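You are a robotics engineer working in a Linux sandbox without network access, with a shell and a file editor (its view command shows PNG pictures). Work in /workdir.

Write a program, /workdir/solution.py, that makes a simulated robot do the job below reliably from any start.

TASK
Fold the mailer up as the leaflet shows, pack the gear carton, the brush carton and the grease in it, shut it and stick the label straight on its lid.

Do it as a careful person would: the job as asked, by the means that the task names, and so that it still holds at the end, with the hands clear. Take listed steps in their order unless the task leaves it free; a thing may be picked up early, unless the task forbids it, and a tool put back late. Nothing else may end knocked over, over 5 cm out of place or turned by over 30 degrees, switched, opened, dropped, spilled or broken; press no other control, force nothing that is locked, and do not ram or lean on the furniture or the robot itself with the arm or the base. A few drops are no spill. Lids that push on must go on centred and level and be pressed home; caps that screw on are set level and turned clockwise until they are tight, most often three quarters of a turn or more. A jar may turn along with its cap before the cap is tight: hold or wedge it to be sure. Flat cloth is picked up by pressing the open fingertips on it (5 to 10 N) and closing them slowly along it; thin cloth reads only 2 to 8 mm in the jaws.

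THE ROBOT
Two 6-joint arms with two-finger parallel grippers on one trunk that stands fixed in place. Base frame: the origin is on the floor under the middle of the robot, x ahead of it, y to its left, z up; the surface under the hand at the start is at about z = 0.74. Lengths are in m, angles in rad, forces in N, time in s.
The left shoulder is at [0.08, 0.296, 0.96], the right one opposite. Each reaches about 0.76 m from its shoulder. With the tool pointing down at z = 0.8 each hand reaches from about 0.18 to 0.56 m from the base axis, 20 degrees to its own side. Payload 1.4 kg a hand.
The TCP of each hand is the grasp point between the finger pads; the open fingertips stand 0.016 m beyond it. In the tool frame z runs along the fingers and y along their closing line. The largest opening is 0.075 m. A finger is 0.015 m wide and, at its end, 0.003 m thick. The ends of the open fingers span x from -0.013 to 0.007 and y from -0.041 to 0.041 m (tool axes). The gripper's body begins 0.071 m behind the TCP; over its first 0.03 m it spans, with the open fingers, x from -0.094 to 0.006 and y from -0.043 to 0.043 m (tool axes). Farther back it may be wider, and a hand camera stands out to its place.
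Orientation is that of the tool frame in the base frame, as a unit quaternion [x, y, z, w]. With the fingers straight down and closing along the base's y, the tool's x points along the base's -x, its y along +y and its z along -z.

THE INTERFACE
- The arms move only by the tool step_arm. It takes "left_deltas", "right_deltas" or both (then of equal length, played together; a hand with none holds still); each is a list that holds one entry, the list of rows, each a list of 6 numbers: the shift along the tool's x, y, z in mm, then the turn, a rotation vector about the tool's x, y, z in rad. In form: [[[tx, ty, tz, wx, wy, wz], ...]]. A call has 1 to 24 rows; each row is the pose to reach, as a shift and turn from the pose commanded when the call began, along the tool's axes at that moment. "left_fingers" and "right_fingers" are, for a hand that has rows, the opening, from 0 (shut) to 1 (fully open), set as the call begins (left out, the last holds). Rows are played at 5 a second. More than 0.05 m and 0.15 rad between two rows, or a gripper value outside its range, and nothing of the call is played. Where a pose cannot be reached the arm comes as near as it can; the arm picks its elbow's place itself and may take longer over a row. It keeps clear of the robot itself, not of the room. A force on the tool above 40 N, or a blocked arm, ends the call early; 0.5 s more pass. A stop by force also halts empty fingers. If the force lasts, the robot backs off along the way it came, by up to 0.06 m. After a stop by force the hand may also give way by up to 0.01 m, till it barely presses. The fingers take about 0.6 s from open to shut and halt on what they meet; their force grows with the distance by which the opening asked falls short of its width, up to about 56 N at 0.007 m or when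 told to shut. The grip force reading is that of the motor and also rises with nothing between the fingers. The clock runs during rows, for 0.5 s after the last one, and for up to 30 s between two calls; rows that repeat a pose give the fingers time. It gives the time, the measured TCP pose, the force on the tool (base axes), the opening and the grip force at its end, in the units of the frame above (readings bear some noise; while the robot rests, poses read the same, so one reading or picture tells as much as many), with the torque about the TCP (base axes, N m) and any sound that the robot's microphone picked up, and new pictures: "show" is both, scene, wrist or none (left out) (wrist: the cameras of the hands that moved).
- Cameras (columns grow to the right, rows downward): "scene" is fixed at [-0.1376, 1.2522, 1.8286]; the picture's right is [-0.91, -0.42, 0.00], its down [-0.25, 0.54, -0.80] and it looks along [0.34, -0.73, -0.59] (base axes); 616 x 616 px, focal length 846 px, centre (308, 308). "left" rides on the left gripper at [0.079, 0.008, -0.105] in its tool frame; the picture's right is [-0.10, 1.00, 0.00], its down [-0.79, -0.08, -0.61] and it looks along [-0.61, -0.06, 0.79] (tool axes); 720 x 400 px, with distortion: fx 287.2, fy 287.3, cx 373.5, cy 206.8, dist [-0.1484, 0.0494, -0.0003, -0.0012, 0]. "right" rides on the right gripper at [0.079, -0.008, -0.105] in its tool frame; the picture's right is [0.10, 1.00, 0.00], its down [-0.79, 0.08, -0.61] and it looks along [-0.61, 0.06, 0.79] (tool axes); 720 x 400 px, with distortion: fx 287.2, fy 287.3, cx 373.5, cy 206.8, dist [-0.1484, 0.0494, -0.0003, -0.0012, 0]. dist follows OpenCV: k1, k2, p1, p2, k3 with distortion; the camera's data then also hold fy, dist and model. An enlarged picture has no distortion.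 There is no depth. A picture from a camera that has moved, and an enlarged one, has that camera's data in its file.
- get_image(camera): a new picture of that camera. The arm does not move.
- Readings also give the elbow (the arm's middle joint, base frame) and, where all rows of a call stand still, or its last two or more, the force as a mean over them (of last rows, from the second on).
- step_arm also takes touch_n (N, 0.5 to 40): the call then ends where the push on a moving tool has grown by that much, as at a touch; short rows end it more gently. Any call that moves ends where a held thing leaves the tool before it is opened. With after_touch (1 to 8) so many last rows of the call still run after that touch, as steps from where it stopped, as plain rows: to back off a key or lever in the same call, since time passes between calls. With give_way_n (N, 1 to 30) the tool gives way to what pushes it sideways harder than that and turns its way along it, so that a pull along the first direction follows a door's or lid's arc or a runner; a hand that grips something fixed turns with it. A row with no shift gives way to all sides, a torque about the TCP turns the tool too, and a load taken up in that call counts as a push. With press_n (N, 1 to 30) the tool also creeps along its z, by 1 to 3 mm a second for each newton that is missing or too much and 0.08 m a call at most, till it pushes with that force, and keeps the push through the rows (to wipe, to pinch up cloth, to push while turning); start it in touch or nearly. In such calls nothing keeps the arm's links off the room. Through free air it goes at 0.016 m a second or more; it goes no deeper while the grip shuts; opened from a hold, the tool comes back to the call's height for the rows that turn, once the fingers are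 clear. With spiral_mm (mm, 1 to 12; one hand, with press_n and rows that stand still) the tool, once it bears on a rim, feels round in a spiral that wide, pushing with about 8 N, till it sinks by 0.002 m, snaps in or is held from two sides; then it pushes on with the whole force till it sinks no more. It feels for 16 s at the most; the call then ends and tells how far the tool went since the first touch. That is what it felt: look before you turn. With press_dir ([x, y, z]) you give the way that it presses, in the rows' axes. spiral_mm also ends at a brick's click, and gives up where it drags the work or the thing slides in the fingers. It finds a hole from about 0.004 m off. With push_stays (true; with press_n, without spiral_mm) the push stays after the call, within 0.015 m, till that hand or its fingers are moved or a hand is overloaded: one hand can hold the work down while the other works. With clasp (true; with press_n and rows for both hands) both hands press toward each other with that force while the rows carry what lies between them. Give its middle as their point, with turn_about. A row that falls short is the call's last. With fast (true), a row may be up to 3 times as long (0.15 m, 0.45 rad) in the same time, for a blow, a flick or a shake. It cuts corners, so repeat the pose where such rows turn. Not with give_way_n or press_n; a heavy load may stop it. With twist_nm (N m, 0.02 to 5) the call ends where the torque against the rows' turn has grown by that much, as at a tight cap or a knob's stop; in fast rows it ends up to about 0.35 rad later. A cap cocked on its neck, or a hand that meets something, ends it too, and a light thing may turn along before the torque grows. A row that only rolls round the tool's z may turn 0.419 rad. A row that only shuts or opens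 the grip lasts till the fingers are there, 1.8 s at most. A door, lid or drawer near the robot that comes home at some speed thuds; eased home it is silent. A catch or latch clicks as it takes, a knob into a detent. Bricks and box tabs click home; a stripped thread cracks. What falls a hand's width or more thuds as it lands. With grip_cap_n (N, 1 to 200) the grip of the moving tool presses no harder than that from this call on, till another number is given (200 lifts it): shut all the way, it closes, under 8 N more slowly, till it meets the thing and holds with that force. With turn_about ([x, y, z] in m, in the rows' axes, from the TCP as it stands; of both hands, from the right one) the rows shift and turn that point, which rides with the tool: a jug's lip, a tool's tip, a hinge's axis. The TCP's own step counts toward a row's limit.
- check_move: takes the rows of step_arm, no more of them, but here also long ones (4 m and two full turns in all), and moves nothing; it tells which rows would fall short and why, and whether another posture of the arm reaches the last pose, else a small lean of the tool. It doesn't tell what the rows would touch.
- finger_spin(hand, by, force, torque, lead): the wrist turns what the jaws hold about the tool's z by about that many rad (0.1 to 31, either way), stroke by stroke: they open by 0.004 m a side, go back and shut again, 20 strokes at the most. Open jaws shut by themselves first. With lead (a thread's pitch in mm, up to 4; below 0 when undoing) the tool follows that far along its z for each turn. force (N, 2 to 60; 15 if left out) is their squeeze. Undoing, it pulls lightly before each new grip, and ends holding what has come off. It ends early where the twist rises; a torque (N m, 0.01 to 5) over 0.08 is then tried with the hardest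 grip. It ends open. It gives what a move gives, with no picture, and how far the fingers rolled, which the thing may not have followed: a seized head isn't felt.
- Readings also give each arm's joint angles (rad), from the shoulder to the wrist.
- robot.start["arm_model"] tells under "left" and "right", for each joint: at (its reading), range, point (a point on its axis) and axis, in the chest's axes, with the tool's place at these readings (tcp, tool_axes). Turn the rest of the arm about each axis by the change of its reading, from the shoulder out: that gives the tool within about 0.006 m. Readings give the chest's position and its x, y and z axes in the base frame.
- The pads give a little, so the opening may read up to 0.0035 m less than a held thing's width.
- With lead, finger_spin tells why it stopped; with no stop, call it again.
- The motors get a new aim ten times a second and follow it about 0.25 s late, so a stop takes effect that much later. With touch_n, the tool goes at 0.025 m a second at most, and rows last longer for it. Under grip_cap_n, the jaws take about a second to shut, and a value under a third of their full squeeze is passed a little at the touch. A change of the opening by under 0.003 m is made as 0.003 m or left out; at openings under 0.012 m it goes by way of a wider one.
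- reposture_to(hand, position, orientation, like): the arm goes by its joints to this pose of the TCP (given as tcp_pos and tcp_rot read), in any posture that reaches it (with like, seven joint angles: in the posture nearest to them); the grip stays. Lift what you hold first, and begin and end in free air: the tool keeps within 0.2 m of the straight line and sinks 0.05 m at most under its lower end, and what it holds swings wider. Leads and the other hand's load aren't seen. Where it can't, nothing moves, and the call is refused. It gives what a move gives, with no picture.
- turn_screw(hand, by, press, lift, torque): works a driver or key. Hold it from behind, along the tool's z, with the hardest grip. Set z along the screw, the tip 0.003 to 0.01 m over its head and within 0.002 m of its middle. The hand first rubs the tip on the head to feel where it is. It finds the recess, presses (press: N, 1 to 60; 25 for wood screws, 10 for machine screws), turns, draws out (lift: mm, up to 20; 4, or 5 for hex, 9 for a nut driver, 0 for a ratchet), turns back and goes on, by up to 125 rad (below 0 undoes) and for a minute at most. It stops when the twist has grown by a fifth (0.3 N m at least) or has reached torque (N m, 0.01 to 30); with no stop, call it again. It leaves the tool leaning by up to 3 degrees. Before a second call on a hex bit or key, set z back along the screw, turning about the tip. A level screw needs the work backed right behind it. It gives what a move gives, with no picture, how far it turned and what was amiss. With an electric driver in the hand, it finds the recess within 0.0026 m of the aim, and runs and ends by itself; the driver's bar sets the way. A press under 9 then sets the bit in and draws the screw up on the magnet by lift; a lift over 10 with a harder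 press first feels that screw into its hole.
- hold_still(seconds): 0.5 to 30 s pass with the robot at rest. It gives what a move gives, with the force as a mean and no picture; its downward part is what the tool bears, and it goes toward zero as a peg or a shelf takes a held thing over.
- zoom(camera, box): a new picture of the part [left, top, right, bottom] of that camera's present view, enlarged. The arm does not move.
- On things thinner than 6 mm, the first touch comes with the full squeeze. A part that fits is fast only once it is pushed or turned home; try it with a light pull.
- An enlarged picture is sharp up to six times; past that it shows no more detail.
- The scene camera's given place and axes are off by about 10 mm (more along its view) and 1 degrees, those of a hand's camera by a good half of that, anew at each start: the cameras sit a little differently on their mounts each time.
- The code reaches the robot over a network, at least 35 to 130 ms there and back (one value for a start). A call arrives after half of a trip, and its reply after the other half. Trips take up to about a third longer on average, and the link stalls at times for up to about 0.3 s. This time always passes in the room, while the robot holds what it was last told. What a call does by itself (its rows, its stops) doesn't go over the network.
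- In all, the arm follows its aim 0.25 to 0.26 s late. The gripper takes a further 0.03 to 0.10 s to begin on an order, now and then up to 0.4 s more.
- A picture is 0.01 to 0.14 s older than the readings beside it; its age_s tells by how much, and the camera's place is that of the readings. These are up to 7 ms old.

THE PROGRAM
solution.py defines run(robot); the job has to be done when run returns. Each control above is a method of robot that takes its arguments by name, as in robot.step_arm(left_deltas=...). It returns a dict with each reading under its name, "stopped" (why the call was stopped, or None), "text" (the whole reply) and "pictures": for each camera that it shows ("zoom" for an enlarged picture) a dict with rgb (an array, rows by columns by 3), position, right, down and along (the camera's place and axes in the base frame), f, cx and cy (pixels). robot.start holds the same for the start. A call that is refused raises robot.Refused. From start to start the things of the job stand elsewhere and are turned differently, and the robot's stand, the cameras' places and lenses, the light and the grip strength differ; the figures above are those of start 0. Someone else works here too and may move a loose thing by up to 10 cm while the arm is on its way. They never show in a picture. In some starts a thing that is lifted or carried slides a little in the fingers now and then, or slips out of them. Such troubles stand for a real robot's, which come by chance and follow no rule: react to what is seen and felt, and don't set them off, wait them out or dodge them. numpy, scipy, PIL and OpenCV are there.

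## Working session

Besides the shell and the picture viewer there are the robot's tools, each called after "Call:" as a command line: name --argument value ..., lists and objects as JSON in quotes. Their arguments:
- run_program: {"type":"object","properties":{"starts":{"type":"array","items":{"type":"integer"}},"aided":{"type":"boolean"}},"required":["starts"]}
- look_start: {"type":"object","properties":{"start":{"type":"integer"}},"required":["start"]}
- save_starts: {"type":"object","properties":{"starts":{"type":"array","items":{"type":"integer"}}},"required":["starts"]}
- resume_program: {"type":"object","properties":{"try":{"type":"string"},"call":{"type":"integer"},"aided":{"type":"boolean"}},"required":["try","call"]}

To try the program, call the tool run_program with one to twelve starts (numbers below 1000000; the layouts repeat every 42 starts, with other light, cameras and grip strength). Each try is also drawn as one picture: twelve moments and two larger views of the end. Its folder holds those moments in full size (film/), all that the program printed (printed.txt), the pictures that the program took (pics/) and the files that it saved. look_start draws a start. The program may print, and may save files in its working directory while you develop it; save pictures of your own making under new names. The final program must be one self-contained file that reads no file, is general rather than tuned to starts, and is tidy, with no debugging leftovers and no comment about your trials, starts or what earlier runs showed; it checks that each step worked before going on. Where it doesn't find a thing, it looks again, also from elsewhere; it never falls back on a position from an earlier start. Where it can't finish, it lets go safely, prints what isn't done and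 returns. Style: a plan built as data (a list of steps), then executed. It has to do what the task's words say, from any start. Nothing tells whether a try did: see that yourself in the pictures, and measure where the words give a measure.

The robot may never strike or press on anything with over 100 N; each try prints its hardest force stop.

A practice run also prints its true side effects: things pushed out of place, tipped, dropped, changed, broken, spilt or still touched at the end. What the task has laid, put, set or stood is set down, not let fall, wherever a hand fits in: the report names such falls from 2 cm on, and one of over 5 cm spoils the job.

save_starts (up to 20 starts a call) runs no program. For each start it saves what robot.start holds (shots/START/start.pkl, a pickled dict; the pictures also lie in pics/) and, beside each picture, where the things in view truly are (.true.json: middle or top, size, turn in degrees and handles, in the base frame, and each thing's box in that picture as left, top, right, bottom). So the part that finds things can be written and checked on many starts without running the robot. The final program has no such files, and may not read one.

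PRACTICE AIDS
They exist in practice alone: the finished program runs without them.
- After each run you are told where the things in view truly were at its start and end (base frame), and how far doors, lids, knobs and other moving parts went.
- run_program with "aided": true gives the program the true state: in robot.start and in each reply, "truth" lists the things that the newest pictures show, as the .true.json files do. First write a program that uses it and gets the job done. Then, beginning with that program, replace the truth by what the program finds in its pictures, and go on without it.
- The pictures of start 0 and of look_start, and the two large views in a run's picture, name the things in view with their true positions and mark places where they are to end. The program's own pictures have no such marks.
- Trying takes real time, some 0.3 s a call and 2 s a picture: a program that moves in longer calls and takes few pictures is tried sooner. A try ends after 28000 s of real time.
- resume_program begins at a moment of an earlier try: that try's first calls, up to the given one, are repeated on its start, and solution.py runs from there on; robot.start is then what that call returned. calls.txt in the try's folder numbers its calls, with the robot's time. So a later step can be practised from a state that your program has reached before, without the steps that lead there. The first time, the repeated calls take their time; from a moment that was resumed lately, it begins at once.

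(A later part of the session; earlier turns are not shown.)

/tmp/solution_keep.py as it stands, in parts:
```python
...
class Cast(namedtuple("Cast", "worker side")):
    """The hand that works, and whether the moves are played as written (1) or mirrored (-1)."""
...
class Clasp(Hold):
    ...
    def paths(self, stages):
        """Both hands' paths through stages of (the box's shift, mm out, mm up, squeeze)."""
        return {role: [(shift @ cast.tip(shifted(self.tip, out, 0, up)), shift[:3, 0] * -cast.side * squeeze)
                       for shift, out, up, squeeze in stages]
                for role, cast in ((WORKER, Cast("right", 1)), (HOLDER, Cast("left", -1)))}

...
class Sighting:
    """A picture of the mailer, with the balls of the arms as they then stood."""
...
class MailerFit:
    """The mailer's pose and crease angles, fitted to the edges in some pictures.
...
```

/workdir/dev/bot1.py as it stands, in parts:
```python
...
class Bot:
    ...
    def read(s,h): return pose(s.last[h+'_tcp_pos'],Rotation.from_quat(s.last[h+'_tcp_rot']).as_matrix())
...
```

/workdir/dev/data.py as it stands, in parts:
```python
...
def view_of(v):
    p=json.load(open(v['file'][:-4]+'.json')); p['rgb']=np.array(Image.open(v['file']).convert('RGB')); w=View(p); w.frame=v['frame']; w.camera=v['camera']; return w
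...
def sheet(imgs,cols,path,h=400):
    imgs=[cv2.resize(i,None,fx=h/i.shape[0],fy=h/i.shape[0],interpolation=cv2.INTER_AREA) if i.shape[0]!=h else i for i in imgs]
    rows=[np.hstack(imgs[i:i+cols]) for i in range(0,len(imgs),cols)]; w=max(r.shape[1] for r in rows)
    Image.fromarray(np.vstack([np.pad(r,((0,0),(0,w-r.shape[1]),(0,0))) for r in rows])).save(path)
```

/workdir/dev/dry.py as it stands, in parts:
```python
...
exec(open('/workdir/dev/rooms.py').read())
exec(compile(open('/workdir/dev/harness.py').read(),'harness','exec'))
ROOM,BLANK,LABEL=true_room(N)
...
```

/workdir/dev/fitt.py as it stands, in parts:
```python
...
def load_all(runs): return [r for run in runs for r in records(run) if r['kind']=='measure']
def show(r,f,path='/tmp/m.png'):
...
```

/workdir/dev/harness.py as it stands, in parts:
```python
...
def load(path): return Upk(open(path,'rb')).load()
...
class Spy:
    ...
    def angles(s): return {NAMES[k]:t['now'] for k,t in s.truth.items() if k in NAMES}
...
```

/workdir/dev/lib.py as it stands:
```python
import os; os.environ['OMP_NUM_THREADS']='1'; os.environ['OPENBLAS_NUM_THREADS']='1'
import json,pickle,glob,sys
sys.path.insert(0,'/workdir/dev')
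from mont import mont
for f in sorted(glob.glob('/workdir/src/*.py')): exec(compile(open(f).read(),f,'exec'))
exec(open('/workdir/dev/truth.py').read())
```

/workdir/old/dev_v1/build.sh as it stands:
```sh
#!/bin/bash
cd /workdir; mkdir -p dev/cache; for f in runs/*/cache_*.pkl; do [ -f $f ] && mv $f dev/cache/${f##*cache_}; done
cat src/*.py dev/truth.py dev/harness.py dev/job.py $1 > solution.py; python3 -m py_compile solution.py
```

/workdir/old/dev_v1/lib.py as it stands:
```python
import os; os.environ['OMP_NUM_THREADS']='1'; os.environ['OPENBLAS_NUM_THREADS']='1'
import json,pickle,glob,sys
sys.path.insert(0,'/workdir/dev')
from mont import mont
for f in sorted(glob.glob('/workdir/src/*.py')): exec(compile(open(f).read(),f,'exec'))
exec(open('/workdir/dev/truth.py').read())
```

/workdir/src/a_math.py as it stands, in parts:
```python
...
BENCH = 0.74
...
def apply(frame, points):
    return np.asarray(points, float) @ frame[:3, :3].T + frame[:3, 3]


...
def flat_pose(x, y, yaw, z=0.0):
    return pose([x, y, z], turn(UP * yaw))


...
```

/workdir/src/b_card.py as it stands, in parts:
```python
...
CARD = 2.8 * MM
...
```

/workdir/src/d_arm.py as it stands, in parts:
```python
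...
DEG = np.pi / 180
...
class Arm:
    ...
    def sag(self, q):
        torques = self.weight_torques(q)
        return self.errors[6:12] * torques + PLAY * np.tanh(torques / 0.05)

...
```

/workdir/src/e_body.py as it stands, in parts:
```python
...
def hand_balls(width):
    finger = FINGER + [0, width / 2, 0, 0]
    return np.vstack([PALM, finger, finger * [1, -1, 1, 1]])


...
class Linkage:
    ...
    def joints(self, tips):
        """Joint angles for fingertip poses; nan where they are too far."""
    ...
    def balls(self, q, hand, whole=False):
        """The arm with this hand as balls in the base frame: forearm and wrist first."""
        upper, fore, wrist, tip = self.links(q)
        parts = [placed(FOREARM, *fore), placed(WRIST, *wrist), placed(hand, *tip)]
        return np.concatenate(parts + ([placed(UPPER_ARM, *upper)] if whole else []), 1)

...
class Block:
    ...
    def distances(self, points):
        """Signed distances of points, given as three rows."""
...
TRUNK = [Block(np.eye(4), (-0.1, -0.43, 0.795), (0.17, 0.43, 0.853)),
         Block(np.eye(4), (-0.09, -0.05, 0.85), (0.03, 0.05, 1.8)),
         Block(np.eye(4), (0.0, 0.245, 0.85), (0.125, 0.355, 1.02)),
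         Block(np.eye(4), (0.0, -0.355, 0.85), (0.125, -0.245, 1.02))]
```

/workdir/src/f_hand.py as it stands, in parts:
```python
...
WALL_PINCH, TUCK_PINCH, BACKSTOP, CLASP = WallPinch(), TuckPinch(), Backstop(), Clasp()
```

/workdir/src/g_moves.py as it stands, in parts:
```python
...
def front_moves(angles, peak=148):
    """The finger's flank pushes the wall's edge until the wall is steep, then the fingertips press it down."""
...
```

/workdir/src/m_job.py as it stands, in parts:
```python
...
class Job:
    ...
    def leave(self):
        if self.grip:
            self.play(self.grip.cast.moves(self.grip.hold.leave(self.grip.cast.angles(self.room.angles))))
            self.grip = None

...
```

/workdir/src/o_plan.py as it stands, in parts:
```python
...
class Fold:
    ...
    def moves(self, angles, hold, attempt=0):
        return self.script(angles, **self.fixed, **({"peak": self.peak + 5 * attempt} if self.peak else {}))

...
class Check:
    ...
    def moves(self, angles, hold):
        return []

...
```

```bash
cd /workdir; cat > /tmp/body.py <<'EOF'
import glob,sys
exec(''.join(open(f).read() for f in sorted(glob.glob('/workdir/src/*.py'))))
exec(open('/workdir/dev/truth.py').read()); exec(open('/workdir/dev/harness.py').read())
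print=_print
def report(job,name,tip,width=0):
    a=job.rig.arms[name]; q=a.linkage.joints(tip[None]); b=a.linkage.balls(q,hand_balls(width))[0]
    g=np.array([blk.distances(b[:,:3].T)-b[:,3] for blk in TRUNK]); k=np.unravel_index(g[:,2:].argmin(),g[:,2:].shape)
    # as the robot reads it
    qr=q[0]-a.errors[:6]-a.sag(q[0]); L=copy(a.linkage); L.stray=np.eye(4); br=L.balls(qr[None],hand_balls(width))[0]
    gr=np.array([blk.distances(br[:,:3].T)-br[:,3] for blk in TRUNK]); kr=np.unravel_index(gr[:,2:].argmin(),gr[:,2:].shape)
    print(name,'q',q[0].round(2),'gap',round(g[:,2:].min()*1e3,1),'block',k[0],'ball',k[1]+2,(b[k[1]+2]*1e3).round(),'| read',round(gr[:,2:].min()*1e3,1),kr[0],kr[1]+2,(br[kr[1]+2]*1e3).round(),'err',a.errors[:6].round(3))
job,stops,*_=load('/workdir/runs/090_start36/ck_153.pkl'); job.room.box=flat_pose(0.326,0.107,(37-90)*DEG,BENCH+CARD/2)
for m in Cast('right',1).moves(front_moves({**job.room.angles,'front':29}))[:2]:
    for tip,_ in m.paths['right']: report(job,'right',job.room.box@tip)
print()
job,stops,*_=load(sorted(glob.glob('/workdir/runs/090_start60/ck_6*.pkl'))[-1]); job.room.box=flat_pose(0.376,0.049,(41-90)*DEG,BENCH+CARD/2)
for m in Cast('left',-1).moves(CLASP.leave({})):
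    for tip,_ in m.paths['left']: report(job,'left',job.room.box@tip)
EOF
python3 /tmp/body.py; grep -l "robot's body" runs/*/log.txt; grep -B8 "robot's body" runs/088*/log.txt | cut -c1-170
```

```text
right q [ 0.92  0.13  2.43  0.08  1.15 -1.29] gap 52.9 block 0 ball 39 [203.   2. 911.  14.] | read 48.3 0 36 [221.   1. 882.  10.] err [-0.    0.01  0.    0.02 -0.02  0.05]
right q [ 0.93  0.36  2.5  -0.22  1.16 -1.28] gap 4.5 block 0 ball 17 [188. -27. 864.  17.] | read -2.1 0 17 [175. -23. 867.  17.] err [-0.    0.01  0.    0.02 -0.02  0.05]
right q [ 0.93  0.4   2.5  -0.26  1.16 -1.28] gap 1.7 block 0 ball 17 [188. -27. 856.  17.] | read -9.3 0 17 [175. -23. 859.  17.] err [-0.    0.01  0.    0.02 -0.02  0.05]
right q [ 0.92  0.41  2.47 -0.23  1.15 -1.29] gap 8.3 block 0 ball 17 [195. -22. 858.  17.] | read -3.3 0 17 [181. -19. 861.  17.] err [-0.    0.01  0.    0.02 -0.02  0.05]
right q [ 0.92  0.41  2.47 -0.23  1.15 -1.29] gap 8.3 block 0 ball 17 [195. -22. 858.  17.] | read -3.3 0 17 [181. -19. 861.  17.] err [-0.    0.01  0.    0.02 -0.02  0.05]
right q [ 0.91  0.39  2.42 -0.13  1.14 -1.3 ] gap 16.6 block 0 ball 17 [200. -18. 868.  17.] | read 7.4 0 17 [186. -15. 871.  17.] err [-0.    0.01  0.    0.02 -0.02  0.05]

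left q [ 0.61  0.22  2.63 -0.13  1.81  1.35] gap 9.1 block 0 ball 27 [201.  69. 842.  22.] | read 13.1 0 27 [205.  72. 846.  22.] err [ 0.    0.01  0.   -0.01  0.    0.  ]
left q [ 0.6   0.17  2.69 -0.15  1.8   1.33] gap -0.7 block 0 ball 27 [191.  80. 842.  22.] | read 3.2 0 27 [195.  83. 846.  22.] err [ 0.    0.01  0.   -0.01  0.    0.  ]
left q [ 0.58 -0.12  2.62  0.2   1.79  1.32] gap 29.4 block 0 ball 27 [185.  88. 902.  22.] | read 34.4 0 27 [189.  91. 906.  22.] err [ 0.    0.01  0.   -0.01  0.    0.  ]
runs/011_start41/log.txt
runs/025_start25/log.txt
runs/026_start25/log.txt
runs/064_start1/log.txt
runs/064_start2/log.txt
runs/070_start3/log.txt
runs/070_start6/log.txt
runs/077_start14/log.txt
runs/077_start15/log.txt
runs/077_start32/log.txt
runs/077_start34/log.txt
runs/077_start38/log.txt
runs/090_start36/log.txt
runs/090_start60/log.txt
runs/090_start77/log.txt
```

```bash
cd /workdir; cat > /tmp/body2.py <<'EOF'
exec(open('/tmp/body.py').read().split('job,stops')[0])
for d in sorted(glob.glob('/workdir/runs/090_*')):
    f=sorted(glob.glob(d+'/ck_*.pkl'),key=lambda f:int(f.split('ck_')[1][:-4]))[0]; job=load(f)[0]
    print(d[-2:],*[f"{h[0]} {(apply(a.linkage.stray,[0.19,0,0.85])-[0.19,0,0.85])*1e3//1} {np.degrees(a.errors[:6]).round(1)}" for h,a in job.rig.arms.items()],(job.gauge[:2,3]*1e3).round())
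EOF
python3 /tmp/body2.py; cat dev/rooms.py; grep -n "TRUNK\|\.gaps(\|\.blocks" src/*.py
```

```text
20 l [ 7. -5.  0.] [ 0.1  0.2  0.2 -0.8  1.7  1. ] r [9. 3. 1.] [-0.1  0.8  0.2 -0.9 -1.3 -5.6] [7. 0.]
36 l [-1. -1. -4.] [ 0.2 -0.  -0.3 -2.   0.7  2.8] r [17. -1. -1.] [-0.2  0.3  0.2  1.2 -1.   2.8] [ 7. -1.]
58 l [ 7. -2. -3.] [ 0.3 -0.1 -0.1  1.1  2.4  2.3] r [ 5.  1. -4.] [-0.1  0.1 -0.1 -0.3 -2.1 -0.7] [1. 1.]
60 l [-3. -3. -2.] [ 0.1  0.5  0.1 -0.5  0.1  0.2] r [ 9.  2. -3.] [-0.1  0.4  0.2  2.4 -0.4 -1.4] [-6. -1.]
61 l [11. -3. -1.] [-0.   0.4  0.2  2.5 -0.1  0.6] r [-22.   3.   0.] [ 0.1 -0.3 -0.1 -4.9  0.1 -5.8] [-4. -2.]
64 l [-2. -1. -3.] [ 0.1 -0.4  0.  -1.   0.6  1.7] r [ 5. -1. -1.] [-0.4  0.5  0.2 -0.4 -2.9 -1.3] [-1.  1.]
66 l [-12.  -1.   0.] [-0.2 -0.2 -0.  -4.  -0.2  1.7] r [14. -3. -2.] [-0.3  0.4  0.2  1.  -2.9  2. ] [1. 0.]
69 l [-11.  -4.   2.] [ 0.2 -0.2  0.2 -2.9  1.3  1.9] r [13.  4.  1.] [ 0.1  0.4  0.4  2.4  1.1 -0.9] [-4. -3.]
70 l [-1. -9.  0.] [ 0.1 -0.   0.1 -3.3  1.6 -4.7] r [-3.  0. -2.] [-0.2  0.  -0.3 -3.7 -2.4 -3.5] [ 9. -3.]
73 l [-10.  -8.   1.] [ 0.4  0.  -0.2 -3.2  1.9 -0.3] r [1. 4. 0.] [ 0.1  0.1  0.1 -1.1  1.8 -1.4] [ 3. -1.]
75 l [ 6. -3. -2.] [ 0.  -0.  -0.1  0.3 -0.1 -1.8] r [3. 2. 0.] [ 0.2  0.4  0.4 -1.   1.7  2.2] [2. 0.]
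77 l [18. -1. -2.] [-0.1  0.4  0.3  2.2  0.2  2.4] r [ 0. -1. -1.] [ 0.   0.4 -0.2 -2.2 -1.5  1.5] [ 5. -2.]
exec(open('/workdir/dev/lib.py').read()); import time
LEAF=pickle.load(open('/workdir/dev/leaf.pkl','rb'))
SIZES={'gear carton':(0.056,0.04,0.02),'brush carton':(0.05,0.034,0.018),'grease':(0.042,0.042,0.02)}
def true_room(n):
    st=pickle.load(open(f'/workdir/shots/{n}/start.pkl','rb')); th=true_things(n); room=Room({h:Arm(h,st) for h in HANDS}); a,d,lo,hi,cnt,ea,ex=LEAF[n%42]
    if n%42==13: a,d=-2*DEG,0.655
    room.edge=ex if cnt>100 else 0.19 if d>0.63 else 0.14
    room.leaflet=Thing(flat_pose(0,0,a,BENCH)@pose([d+0.075,0.03,0]),(0.15,0.56,0.3))
    T=lambda t:flat_pose(*t['centre'][:2],t['yaw']*DEG,BENCH)
    room.items={k:Thing(T(th[k]),s) for k,s in SIZES.items()}
    l=th['label']; label=T(l)@pose([0,-0.04,0.0752]); room.feeder=Thing(T(l)@pose([0,0.0425,0]),(0.12,0.118,0.075))
    if 'label feeder' in th: assert np.abs(room.feeder.frame[:2,3]-th['label feeder']['centre'][:2]).max()<0.003,n
    return room,true_box(th),label
src/e_body.py:154:TRUNK = [Block(np.eye(4), (-0.1, -0.43, 0.795), (0.17, 0.43, 0.853)),
src/h_rehearse.py:71:        blocks = TRUNK + ([self.feeder.block] if self.feeder else [])
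src/h_rehearse.py:90:        return np.minimum(least_gaps(self.blocks, balls[:, 2:]), above)
src/h_rehearse.py:150:            gaps += [room.gaps(balls), least_gaps(blocks, wrist)]
src/hh_grasp.py:35:            to_room = np.minimum(room.gaps(balls), 2 * least_gaps(others, balls))
src/j_pilot.py:37:        return np.min([least_gaps(self.room.blocks + self.room.loose_blocks, lower[:, 2:]),
src/j_pilot.py:51:        ends = self.gaps(name, np.array([first, last]), width)
src/j_pilot.py:57:            gaps = self.gaps(name, q.reshape(-1, 6), width).reshape(len(ways), -1)
src/j_pilot.py:123:        keep = keep[self.gaps(name, q[keep]) > gap][:most] if len(keep) else keep
src/j_pilot.py:155:        gaps = self.gaps(name, direct.reshape(-1, 6)).reshape(len(best), -1)
src/m_job.py:304:        if self.pilot.gaps(name, arm.posture[None], arm.width)[0] < 0.02:
src/n_survey.py:45:    job.room.edge = edge or TRUNK[0].frame[0, 3] + TRUNK[0].half[0] + 0.02
```

```bash
cd /workdir; grep -B5 -A2 "robot's body" runs/090_start77/log.txt | cut -c1-170; grep -A16 'route' runs/090_start77/log.txt | head -17; grep -h -o 'front=[0-9]* box' runs/090_start*/log.txt | head -0; for d in runs/090_start{58,60,61,64}; do awk '/^## lift the front/,/^## raise the back/' $d/log.txt | grep -o ' front=[0-9]*\| back=[0-9]*\|^##' | tr '\n' ' '; echo; done
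```

```text
     . 355 L [-53 -58 37] m[1 -0 0] F[-0 0 -0] w31.9  box[-0.8 1.0 0.4]
     . 356 L [-53 -58 37] m[1 1 -0] F[1 0 -1] w2.7  box[-0.7 0.4 0.2]
     . 357 L [-54 -57 35] m[2 1 2] F[-0 -0 -8] w2.7  box[-1.3 0.9 0.1]
  carry to [371 91 42] 357
     . 358 L [-40 -146 36] m[2 2 1] F[0 0 -1] w2.7  box[-42.0 -68.0 45.4]
   >> 359 left hand out of reach, approached as far as the arm can: row 4 (row 4: the arm would meet the robot's body; short by 0.
     . 359 L [-55 -57 35] m[3 1 2] F[-1 0 -4] w2.7  box[-0.9 0.1 0.2]
   desync right [-3 -8 12 -13 -1 1]
--
     . 367 R [233 -26 55] m[1 -1 2] F[0 0 0] w0.0  box[0.7 0.8 -0.1]
     . 368 L [-55 -31 78] m[5 0 2] F[1 -0 -0] w2.7 front=91 box[-1.1 6.4 -0.3] tilt 23
     . 369 R [197 -27 3] m[1 1 4] F[0 1 -0] w0.0  box[-1.1 6.4 -0.3] tilt 23
     . 370 L [-57 -52 37] m[6 -4 2] F[1 -0 -1] w2.7 ri=4 rt=5 ro=8 box[-5.0 7.4 2.0] tilt 1
     . 370 R [203 -12 12] m[1 2 1] F[-0 1 -0] w0.0  box[-5.0 7.4 2.0] tilt 1
   >> 371 left hand out of reach, approached as far as the arm can: row 4 (row 4: the arm would meet the robot's body; short by 0.
     . 371 L [-57 -53 35] m[6 -2 2] F[1 -0 -7] w2.7  box[-5.0 7.4 2.0] tilt 1
     . 372 R [86 -8 98] m[0 -2 0] F[-1 0 -0] w0.0 rt=6 front=90 ro=88 box[-5.0 7.4 2.0]
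   route 49.6s from [355 109 -3]
        lift the front wall            R+1 Bridge [375 69 42] 34 ['L-1 Bridge 7']
        lift the back wall             L-1 Bridge [355 49 19] 22 ['L-1 Bridge 4']
        raise the front wall           R+1 Pin [355 49 19] 20 
        raise the back wall            L-1 Pin [355 49 19] 38 
        turn in the right ears         R+1 WallPinch [375 49 -11] 21 ['R+1 WallPinch 5']
        turn in the left ears          L-1 WallPinch [455 -31 12] 17 ['L-1 WallPinch 5']
        roll and lock the left wall    L-1 WallPinch [455 -31 12] 21 
        roll and lock the right wall   R+1 WallPinch [375 89 42] 18 ['R+1 WallPinch 7']
        pack the three items           L-1 - [375 89 42] 28 
        turn in the lid's right wing   R+1 TuckPinch [355 -11 4] 51 ['L-1 WallPinch 6']
        turn in the lid's left wing    L-1 TuckPinch [355 -11 4] 33 
        lower the lid                  L-1 - [355 -11 4] 35 
        tuck the flap in               L-1 Backstop [355 -11 4] 31 
        press the lid home             L-1 - [355 -11 4] 43 
        stick the label on             R+1 - [435 -31 34] 12 ['L-1 Clasp 5']
  take L-1 Bridge 69
##  front=16  front=37  front=18  front=37  front=64  front=33  front=33 ##  back=4  back=61  back=27  back=28 ##  front=48  front=59  front=78  front=135  front=83  front=84 ## 
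##  front=17  front=35  front=17  front=34  front=65  front=33  front=32 ##  back=5  back=62  back=27  back=28 ##  front=47  front=57  front=77  front=135  front=82  front=82 ## 
##  front=17  front=36  front=17  front=37  front=66  front=33  front=33 ##  back=4  back=62  back=28  back=28 ##  front=46  front=59  front=77  front=131  front=82  front=82 ## 
##  front=14  back=2  front=46  back=0  front=22  front=42  front=65  front=33  front=32 ##  back=4  back=62  back=27  back=27 ##  front=51  front=59  front=79  front=132  front=82  front=81 ## 
```

```bash
cd /workdir; cat dev/data.py; grep measure runs/090_start20/log.txt | tail -22 | cut -c1-150 | head -12; cat > /tmp/f20.py <<'EOF'
exec(open('/workdir/dev/fitt.py').read().split("if __name__")[0])
R=[r for r in load_all(['090_start20']) if r['n'] in (680,692,704)]
ims=[]
for r in R:
    S=[Sighting(view_of(v),b,d) for v,b,d in zip(r['views'],r['vballs'],r['doubts'])]
    for s in S: s.balls=s.balls+[0,0,0,0.002]
    a={**r['angles'],'right wing':90,'left wing':90}
    f=MailerFit(S,r['box'],a,r['creases'],set(r['locked'])|{'right wing','left wing'})
    print(r['n'],r['creases'],f.score,f.agreement,f.angles['lid'],f.angles['tuck'],r['tangles']['lid'])
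    ims+=show(r,f,None)[:2]
sheet(ims,2,'/tmp/m.png',420)
EOF
python3 /tmp/f20.py
```

```text
exec(open('/workdir/dev/lib.py').read())
import glob,json,pickle
from PIL import Image
def records(run):
    d=f'/workdir/runs/{run}'; out=[]
    calls=[int(l.split()[0]) for l in open(d+'/calls.txt') if l.split()[-1] in('get_image','zoom')]
    files=sorted([f for f in glob.glob(d+'/pics/*.png') if not os.path.basename(f).startswith('000')],key=lambda f:int(os.path.basename(f).split('_')[0]))
    fn=dict(zip(calls[-len(files):],files))
    with open(d+'/records.pkl','rb') as f:
        try:
            while 1:
                r=pickle.load(f); r['run']=run
                for v in r['views']: v['file']=fn[v['call']]
                out.append(r)
        except EOFError: pass
    return out
def view_of(v):
    p=json.load(open(v['file'][:-4]+'.json')); p['rgb']=np.array(Image.open(v['file']).convert('RGB')); w=View(p); w.frame=v['frame']; w.camera=v['camera']; return w
def overlay(view,box,angles,colour=(0,255,255),img=None,k=1):
    img=cv2.resize(view.rgb,None,fx=k,fy=k,interpolation=cv2.INTER_CUBIC) if img is None else img
    fr={n:box@f for n,f in panel_frames(angles).items()}
    for n,(*_,o) in PANELS.items():
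        p,_=_edge_samples(o,2.5); P=apply(fr[n],np.c_[p*MM,0*p[:,0]]); P=P[~card_hides(fr,view.frame[:3,3],P,2*MM)]
        for u in view.project(P):
            if np.isfinite(u).all(): cv2.circle(img,(int((u[0]+.5)*k),int((u[1]+.5)*k)),0,colour,-1)
    return img
def sheet(imgs,cols,path,h=400):
    imgs=[cv2.resize(i,None,fx=h/i.shape[0],fy=h/i.shape[0],interpolation=cv2.INTER_AREA) if i.shape[0]!=h else i for i in imgs]
    rows=[np.hstack(imgs[i:i+cols]) for i in range(0,len(imgs),cols)]; w=max(r.shape[1] for r in rows)
    Image.fromarray(np.vstack([np.pad(r,((0,0),(0,w-r.shape[1]),(0,0))) for r in rows])).save(path)
   measure [580, 581, 582] [368 -23 4] moved[0.5 0.8 0.0] 0.3s sc 194 ag 0.80 err[0.8 -1.6 -0.1] 
   measure [587, 588] [369 -21 5] moved[-1.8 1.8 0.2] 0.2s sc 180 ag 0.83 err[-0.9 0.2 0.0] 
   measure [594, 595, 596] [368 -22 4] moved[0.7 -1.2 -0.3] 0.9s sc 332 ag 0.83 err[-0.3 -1.0 -0.1] 
   measure [604, 605, 606] [366 -22 4] moved[0.1 -1.6 -0.3] 0.7s sc 383 ag 0.87 err[0.1 -0.8 0.0] rw=93(91)
   measure [611, 612] [368 -21 4] moved[-0.7 1.2 0.2] 0.2s sc 191 ag 0.81 err[-0.7 0.4 -0.0] 
   measure [618, 619, 620] [367 -22 4] moved[0.0 -0.5 0.1] 0.3s sc 366 ag 0.86 err[-0.6 0.1 0.2] 
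   measure [627, 628, 629] [364 -23 5] moved[1.3 -3.5 0.7] 0.5s sc 376 ag 0.87 err[-0.2 -0.4 -0.3] lw=92(90)
   measure [635, 636, 637] [371 -19 5] moved[-3.4 7.8 0.1] 0.4s sc 355 ag 0.83 err[-0.3 0.0 -0.2] tuck=37(36)
   measure [642, 643] [371 -19 5] moved[0.2 -0.2 -0.0] 0.2s sc 232 ag 0.87 err[-0.0 -0.4 -0.2] 
   measure [649, 650] [371 -20 5] moved[0.7 -0.1 0.2] 0.8s sc 238 ag 0.81 err[0.5 -0.6 0.1] lid=39(40)
   measure [652, 653] [371 -20 5] moved[-0.2 0.3 -0.1] 0.6s sc 209 ag 0.86 err[0.4 -0.1 -0.1] rw=6(91)
   measure [664, 665, 666] [370 -19 4] moved[-0.5 -1.7 -0.8] 0.9s sc 225 ag 0.84 err[-1.0 -0.0 0.0] lid=36(37) tuck=74(72) rw=10(91)
680 ['lid', 'tuck'] 201.7975511536887 0.8356937669899526 75.4599582392845 96.21819827963212 75.9
692 ['lid', 'tuck'] 239.52132613126093 0.8984571452589449 69.7348844879065 98.74019900706713 70.1
704 ['lid', 'tuck'] 239.77809785947198 0.9085634284700802 91.23123303329038 85.00587437463383 91.5
```

```bash
cd /workdir; wc -l src/*.py; cat /tmp/p.py; cat dev/build.sh; ls runs | tail -30
```

```text
   118 src/a_math.py
   129 src/b_card.py
   153 src/c_view.py
   312 src/d_arm.py
   157 src/e_body.py
   259 src/f_hand.py
   387 src/g_moves.py
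   183 src/h_rehearse.py
    87 src/hh_grasp.py
   127 src/i_route.py
   166 src/j_pilot.py
   116 src/k_things.py
   211 src/l_fit.py
   345 src/m_job.py
    87 src/n_survey.py
   330 src/o_plan.py
  3167 total
import re
def sub(f,a,b):
    s=open(f).read(); assert s.count(a)==1,(f,a,s.count(a)); open(f,'w').write(s.replace(a,b))
def cut(f,a,z,b):
    s=open(f).read(); i=s.index(a); j=s.index(z,i+1) if z else len(s); open(f,'w').write(s[:i]+b+s[j:])
#!/bin/bash
# usage: dev/build.sh ['python settings'] [file]
cd /workdir; for f in runs/*/cache_*.pkl; do [ -f $f ] && mv $f dev/cache/${f##*cache_}; done
cat src/*.py dev/truth.py dev/harness.py $2 > solution.py; echo "$1" >> solution.py; python3 -m py_compile solution.py
088_start21
088_start23
088_start26
088_start29
088_start30
088_start36
088_start41
088_start7
089_start12
089_start15
089_start2
089_start20
089_start21
089_start25
089_start29
089_start4
089_start8
089_start9
090_start20
090_start36
090_start58
090_start60
090_start61
090_start64
090_start66
090_start69
090_start70
090_start73
090_start75
090_start77
```

```bash
cd /workdir; cat src/o_plan.py
```

```text
# ---------------------------------------------------------------- steps
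# A step's moves serve the router's rehearsal too. After each try of a step, the pictures tell whether it is done.

class Fold:
    """Moves that leave some creases at least at the given angles. A fold with a peak goes farther at each new try."""

    def __init__(self, script, goal, peak=None, **fixed):
        self.script, self.goal, self.peak, self.fixed = script, goal, peak, fixed

    def moves(self, angles, hold, attempt=0):
        return self.script(angles, **self.fixed, **({"peak": self.peak + 5 * attempt} if self.peak else {}))

    def reached(self, angles, short=0):
        return all(angles[crease] >= least - short for crease, least in self.goal.items())

    def done(self, job, grip, attempt):
        """After two tries a little less will do."""
        return self.reached(grip.cast.angles(job.room.angles), 3 * max(attempt - 1, 0))

    def perform(self, job, grip, attempt):
        moves = grip.cast.moves(self.moves(grip.cast.angles(job.room.angles), grip.hold, attempt))
        if not any(grip.cast.worker in move.paths for move in moves):
            job.park(grip.cast.worker)
        if not grip.hold:
            job.approach(grip.cast.worker, moves)
        job.play(moves)
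        job.inspect(grip.cast.worker, list(after({}, moves)))


class Press(Fold):
    """A fold that is made at least once, however the card looks."""

    def done(self, job, grip, attempt):
        return attempt > 0 and super().done(job, grip, attempt)


class Check:
    """A step that is done again if the steps after it have undone it."""

    def __init__(self, step):
        self.done, self.perform = step.done, step.perform

    def moves(self, angles, hold):
        return []

    def reached(self, angles):
        return True


class Lock(Fold):
    """A side wall is rolled over. It is locked once both its tabs have clicked, or else if it stays up try after try."""

    def __init__(self):
        super().__init__(lock_side_moves, {"right outer": 75})
        self.stands, self.clicks = 0, 0

    def moves(self, angles, hold, attempt=None):
        return self.script(angles) + (click_side_moves() if attempt is None else [])

    def reached(self, angles):
        return False

    def done(self, job, grip, attempt):
        return set(grip.cast.angles(LOCKED)) <= job.locked

    def perform(self, job, grip, attempt):
        self.clicks -= job.rig.clicks
        try:
            super().perform(job, grip, attempt)
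            self.stands = self.stands + 1 if grip.cast.angles(job.room.angles)["right outer"] > 75 else 0
            if self.stands and self.clicks + job.rig.clicks < 2:
                job.play(grip.cast.moves(click_side_moves()))
                if self.clicks + job.rig.clicks < 2:
                    job.inspect(grip.cast.worker, list(grip.cast.angles(ROLLED)))
        finally:
            self.clicks += job.rig.clicks
        if self.stands > 4 or self.stands and self.clicks >= 2:
            job.locked |= set(grip.cast.angles(LOCKED))
            job.room.angles = {**job.room.angles, **grip.cast.angles(LOCKED)}


class Pack:
    """An item goes to its slot in the box."""

    def __init__(self, item, x):
        self.item, self.x = item, x

    def moves(self, angles, hold, side=1):
        return put_moves(hand_at(side * self.x, -4, 9, (90, PACK_PITCH, 0)), KINDS[self.item].size[0], 72)

    def reached(self, angles):
        return False

    def done(self, job, grip, attempt):
        return self.item in job.packed

    def way(self, room, planned):
        """The grasp, with either hand, and the moves that bring the item to its slot most easily; None if none do."""
        item, best = room.items[self.item], (np.inf, None)
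        for cast in CASTS:
            moves = cast.moves(self.moves(room.angles, None, cast.side * planned.side))
            putting = max(Rehearsal(moves, room.angles).margins(room, room.box[None])[0], 0.003 * (cast == planned))
            for grasp in item_grasps(cast.worker, item.size, True):
                margin = min(putting, picking_margin(room, self.item, grasp)) - 0.002
                if margin > 0:
                    ends, _ = room.postures(grasp.hand, np.array([item.frame @ grasp.tip, room.box @ moves[0].paths[grasp.hand][0][0]]))
                    cost = penalty(margin) + 0.15 * np.linalg.norm(np.diff(ends, axis=0) * JOINT_WEIGHTS)
                    best = min(best, (cost, (grasp, moves)), key=lambda way: way[0])
        return best[1]

    def perform(self, job, grip, attempt):
        room, job.packing_cast = job.room, job.packing_cast if job.packed else grip.cast

        def choose():
            if not self.way(room, job.packing_cast):
                job.set_aside(self.item, room.box, room.angles, [(rehearse(grip, [self], room.angles), room.box[None])])
            way = self.way(room, job.packing_cast)
            if not way:
                raise Failed(f"the {self.item} can't be gripped where it lies")
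            return way

        moves = job.pick_up(self.item, choose)
        job.approach(job.cargo.grasp.hand, moves)
        job.play(moves)
        job.unload()
        job.locate(self.item)


class Stick:
    """The label goes from the feeder onto the lid."""

    def __init__(self, pinch):
        self.pinch, self.pinched, self.stuck = pinch, False, False
        self.place = LID_TOP @ pose([pinch.cast.side * LABEL_MIDDLE * MM, -LABEL_LENGTH / 2, 0])

    def moves(self, angles, hold):
        return lay_label_moves(self.place, self.pinch.cast.side, self.pinch.skew) + smooth_label_moves(self.place)

    def reached(self, angles):
        return False

    def done(self, job, grip, attempt):
        return self.stuck

    def perform(self, job, grip, attempt):
        cast, slope, skew = self.pinch
        job.park(other_hand(LABELLER))
        if not self.pinched or len(job.pilot.loads[LABELLER]) or self.seen_on_lid(job) is None:
            self.fetch(job)
            lay = cast.moves(lay_label_moves(self.place, cast.side, skew))
            job.approach(LABELLER, lay)
            job.play(lay[:2])
            job.pilot.loads[LABELLER] = NO_LOAD
            job.play(lay[2:])
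            job.park(other_hand(LABELLER))
        smooth = cast.moves(smooth_label_moves(self.place))
        job.approach(LABELLER, smooth)
        job.play(smooth)
        job.inspect(LABELLER, ["lid"])
        label = self.seen_on_lid(job)
        self.stuck = label is not None
        if self.stuck and abs(wrap(heading(label), np.pi)) > 5 * DEG:
            print("The label is on the lid, but not straight.")

    def fetch(self, job):
        """A label that was pinched before, and is neither on the lid nor on the feeder, still sticks to the fingers."""
        cast, slope, skew = self.pinch
        moves = cast.moves(take_label_moves(slope, skew))
        if not self.pinched:
            job.find("label")
            job.play(moves[:2], job.room.label)
        moves, self.pinched, job.pilot.loads[LABELLER] = moves[-1 if self.pinched else 2:], True, LABEL_LOAD
        job.play(moves, job.room.label)
        label, feeder = job.room.label, job.room.feeder
        if job.notice("label", job.look(LABELLER)):
            self.pinched, job.pilot.loads[LABELLER], job.room.feeder = False, NO_LOAD, feeder
            if apart(label, job.room.label) > 0.015:
                raise Hopeless("the label has slid out of place on the feeder")
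            raise Failed("the label is still on the feeder")

    @staticmethod
    def seen_on_lid(job):
        """The label's pose in the box frame, if it shows on the lid."""
        kind, box = KINDS["label"], job.room.box
        lid = apply(box @ LID_TOP, _cuboid(160, 100, 0))
        for look in (partial(job.zoom, lid), partial(job.look_at, LABELLER, lid + 0.004 * UP)):
            place = spot(look(), kind, box[:2, 3] - 0.05, box[:2, 3] + 0.05, lid[:, 2].mean() - kind.size[2])
            if place is not None and np.linalg.norm((place - box)[:2, 3]) < 0.07:
                return inverse(box) @ place


class Phase:
    """Steps that are done with one grip at one place, and the holds that can carry the mailer there."""

    def __init__(self, title, steps, holds=(None,), sides=(1, -1), workers=HANDS, carriers=(), regrips=1):
        self.title, self.steps, self.regrips = title, steps, regrips
        self.grips = [Grip(Cast(worker, side), hold) for worker in workers for side in sides for hold in holds]
        self.carriers = [Grip(cast, hold) for cast in CASTS for hold in carriers]
        self.packs = [step.item for step in steps if isinstance(step, Pack)]

    def steps_left(self, grip, angles):
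        return [step for step in self.steps if not step.reached(grip.cast.angles(angles))] or self.steps[-1:]


def build_plan(pinch):
    """The leaflet's steps. Moves are written for the right side; side -1 mirrors them."""
    ears = [Fold(ear_moves, {f"right {end} ear": 83}, 161, end=end) for end in ("front", "back")]
    ears.append(Check(ears[0]))
    raise_side = Fold(raise_side_moves, {"right outer": 32})
    wing = Fold(wing_moves, {"right wing": 86}, 158)
    wall = [WALL_PINCH]
    return [
        Phase("lift the front wall", [Fold(lift_front_moves, {"front": 26}, 78)], BRIDGES[:1], carriers=BRIDGES, regrips=3),
        Phase("lift the back wall", [Fold(lift_back_moves, {"back": 26}, 65)], BRIDGES[:1], carriers=BRIDGES, regrips=2),
        Phase("raise the front wall", [Fold(front_moves, {"front": 74}, 148)], [FLOOR_PIN], carriers=BRIDGES),
        Phase("raise the back wall", [Fold(back_moves, {"back": 78}, 150)], [FLAP_PIN], carriers=wall),
        Phase("turn in the right ears", ears, wall, [1], carriers=wall),
        Phase("turn in the left ears", ears, wall, [-1], carriers=wall),
        Phase("roll and lock the left wall", [raise_side, Fold(square_back_moves, {"back": 84}, 93), Lock()], wall, [-1], carriers=wall),
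        Phase("roll and lock the right wall", [raise_side, Lock()], wall, [1], carriers=wall),
        Phase("pack the three items", [Pack(item, x) for item, x in zip(ITEMS, (-49, -1, 49))], workers=[PACKER], carriers=wall),
        Phase("turn in the lid's right wing", [wing], [TUCK_PINCH], [1], carriers=wall),
        Phase("turn in the lid's left wing", [wing, Fold(bend_tuck_moves, {"tuck": 25}, 74)], [TUCK_PINCH], [-1]),
        Phase("lower the lid", [Fold(lower_lid_moves, {"lid": 32})]),
        Phase("tuck the flap in", [Fold(curl_tuck_moves, {"tuck": 67}, 136), Fold(tuck_in_moves, {"lid": HELD_SHUT}, 117)], [BACKSTOP]),
        Phase("press the lid home", [Press(press_lid_moves, {"lid": 87})]),
        Phase("stick the label on", [Stick(pinch)], sides=[pinch.cast.side], workers=[LABELLER], carriers=[CLASP]),
    ]


# ---------------------------------------------------------------- carrying the plan out

class Foreman:
    """Takes the job through the plan's phases, and finds a new route whenever the mailer has left the old one."""

    def __init__(self, job, plan):
        self.job, self.plan, self.stops = job, list(plan), []

    def on_route(self):
        room, stop = self.job.room, self.stops[0]
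        if stop.legs:
            return apart(room.box, stop.legs[0].boxes[0]) < 0.02
        return not self.plan[0].carriers or (apart(room.box, stop.box) < 0.025 and self.margin() > 0.002)

    def margin(self):
        """The room for the rest of this phase, with the mailer as it now lies."""
        room, grip = self.job.room, self.stops[0].grip
        rehearsal = rehearse(grip, self.plan[0].steps_left(grip, room.angles), room.angles)
        return min([rehearsal.margins(room, room.box[None])[0]]
                   + [rehearsal.footprint_margins(item, room.box[None])[0] + 0.004 for item in room.items.values()])

    def creases_in_play(self):
        if not self.stops:
            return []
        cast, hold = self.stops[0].grip
        angles = cast.angles(self.job.room.angles)
        return list(cast.angles(after({}, [move for step in self.plan[0].steps for move in step.moves(angles, hold)])))

    def route(self):
        stops, aside = Router(self.job.room, self.plan).best()
        if not stops and not (self.stops and not self.stops[0].legs):
            raise Failed("the hands find no place at which to fold the mailer")
        if stops:
            sweeps = [(stop.rehearsal, stop.box[None]) for stop in stops]
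            sweeps += [(leg.rehearsal, leg.boxes) for stop in stops for leg in stop.legs]
            for name in aside:
                self.stops, packing = [], next(stop for phase, stop in zip(self.plan, stops) if phase.packs)
                self.job.set_aside(name, packing.box, packing.rehearsal.start, sweeps)
            self.stops = stops

    def arrive(self):
        for _ in range(3):
            if not self.stops or not self.on_route():
                self.route()
            while self.stops[0].legs and self.on_route():
                self.job.take(self.stops[0].legs[0].grip)
                if self.on_route():
                    self.job.carry(self.stops[0].legs.pop(0))
            if not self.stops[0].legs and self.on_route():
                return

    def work(self):
        job = self.job
        for step in self.plan[0].steps:
            for attempt in range(4):
                if self.stops and step.done(job, self.stops[0].grip, attempt):
                    break
                if attempt == 3:
                    raise Failed("the card doesn't stay as it should")
                self.arrive()
                grip = self.stops[0].grip
                if job.grip != grip:
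                    job.take(grip)
                    if grip.hold in (WALL_PINCH, TUCK_PINCH):
                        job.inspect(grip.cast.worker)
                step.perform(job, grip, attempt)

    def carry_out(self):
        setbacks = 0
        while self.plan:
            try:
                if setbacks:
                    self.job.let_go()
                    self.job.take_stock(self.creases_in_play())
                self.work()
            except Failed as trouble:
                setbacks += 1
                print(f"Setback at '{self.plan[0].title}': {trouble}")
                if setbacks > 3 or isinstance(trouble, Hopeless):
                    raise
            else:
                setbacks = 0
                del self.plan[0], self.stops[0]


def run(robot):
    job, foreman = Job(robot), None
    try:
        get_ready(job)
        foreman = Foreman(job, build_plan(label_pinch_for(job.room)))
        foreman.carry_out()
    except (Failed, robot.Refused) as trouble:
        left = ", ".join(phase.title for phase in foreman.plan) if foreman else "the whole job"
        print(f"Stopped because {trouble}. Not done: {left}.")
    with suppress(Failed, robot.Refused):
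        job.let_go()
        for name in HANDS:
            job.park(name)
```

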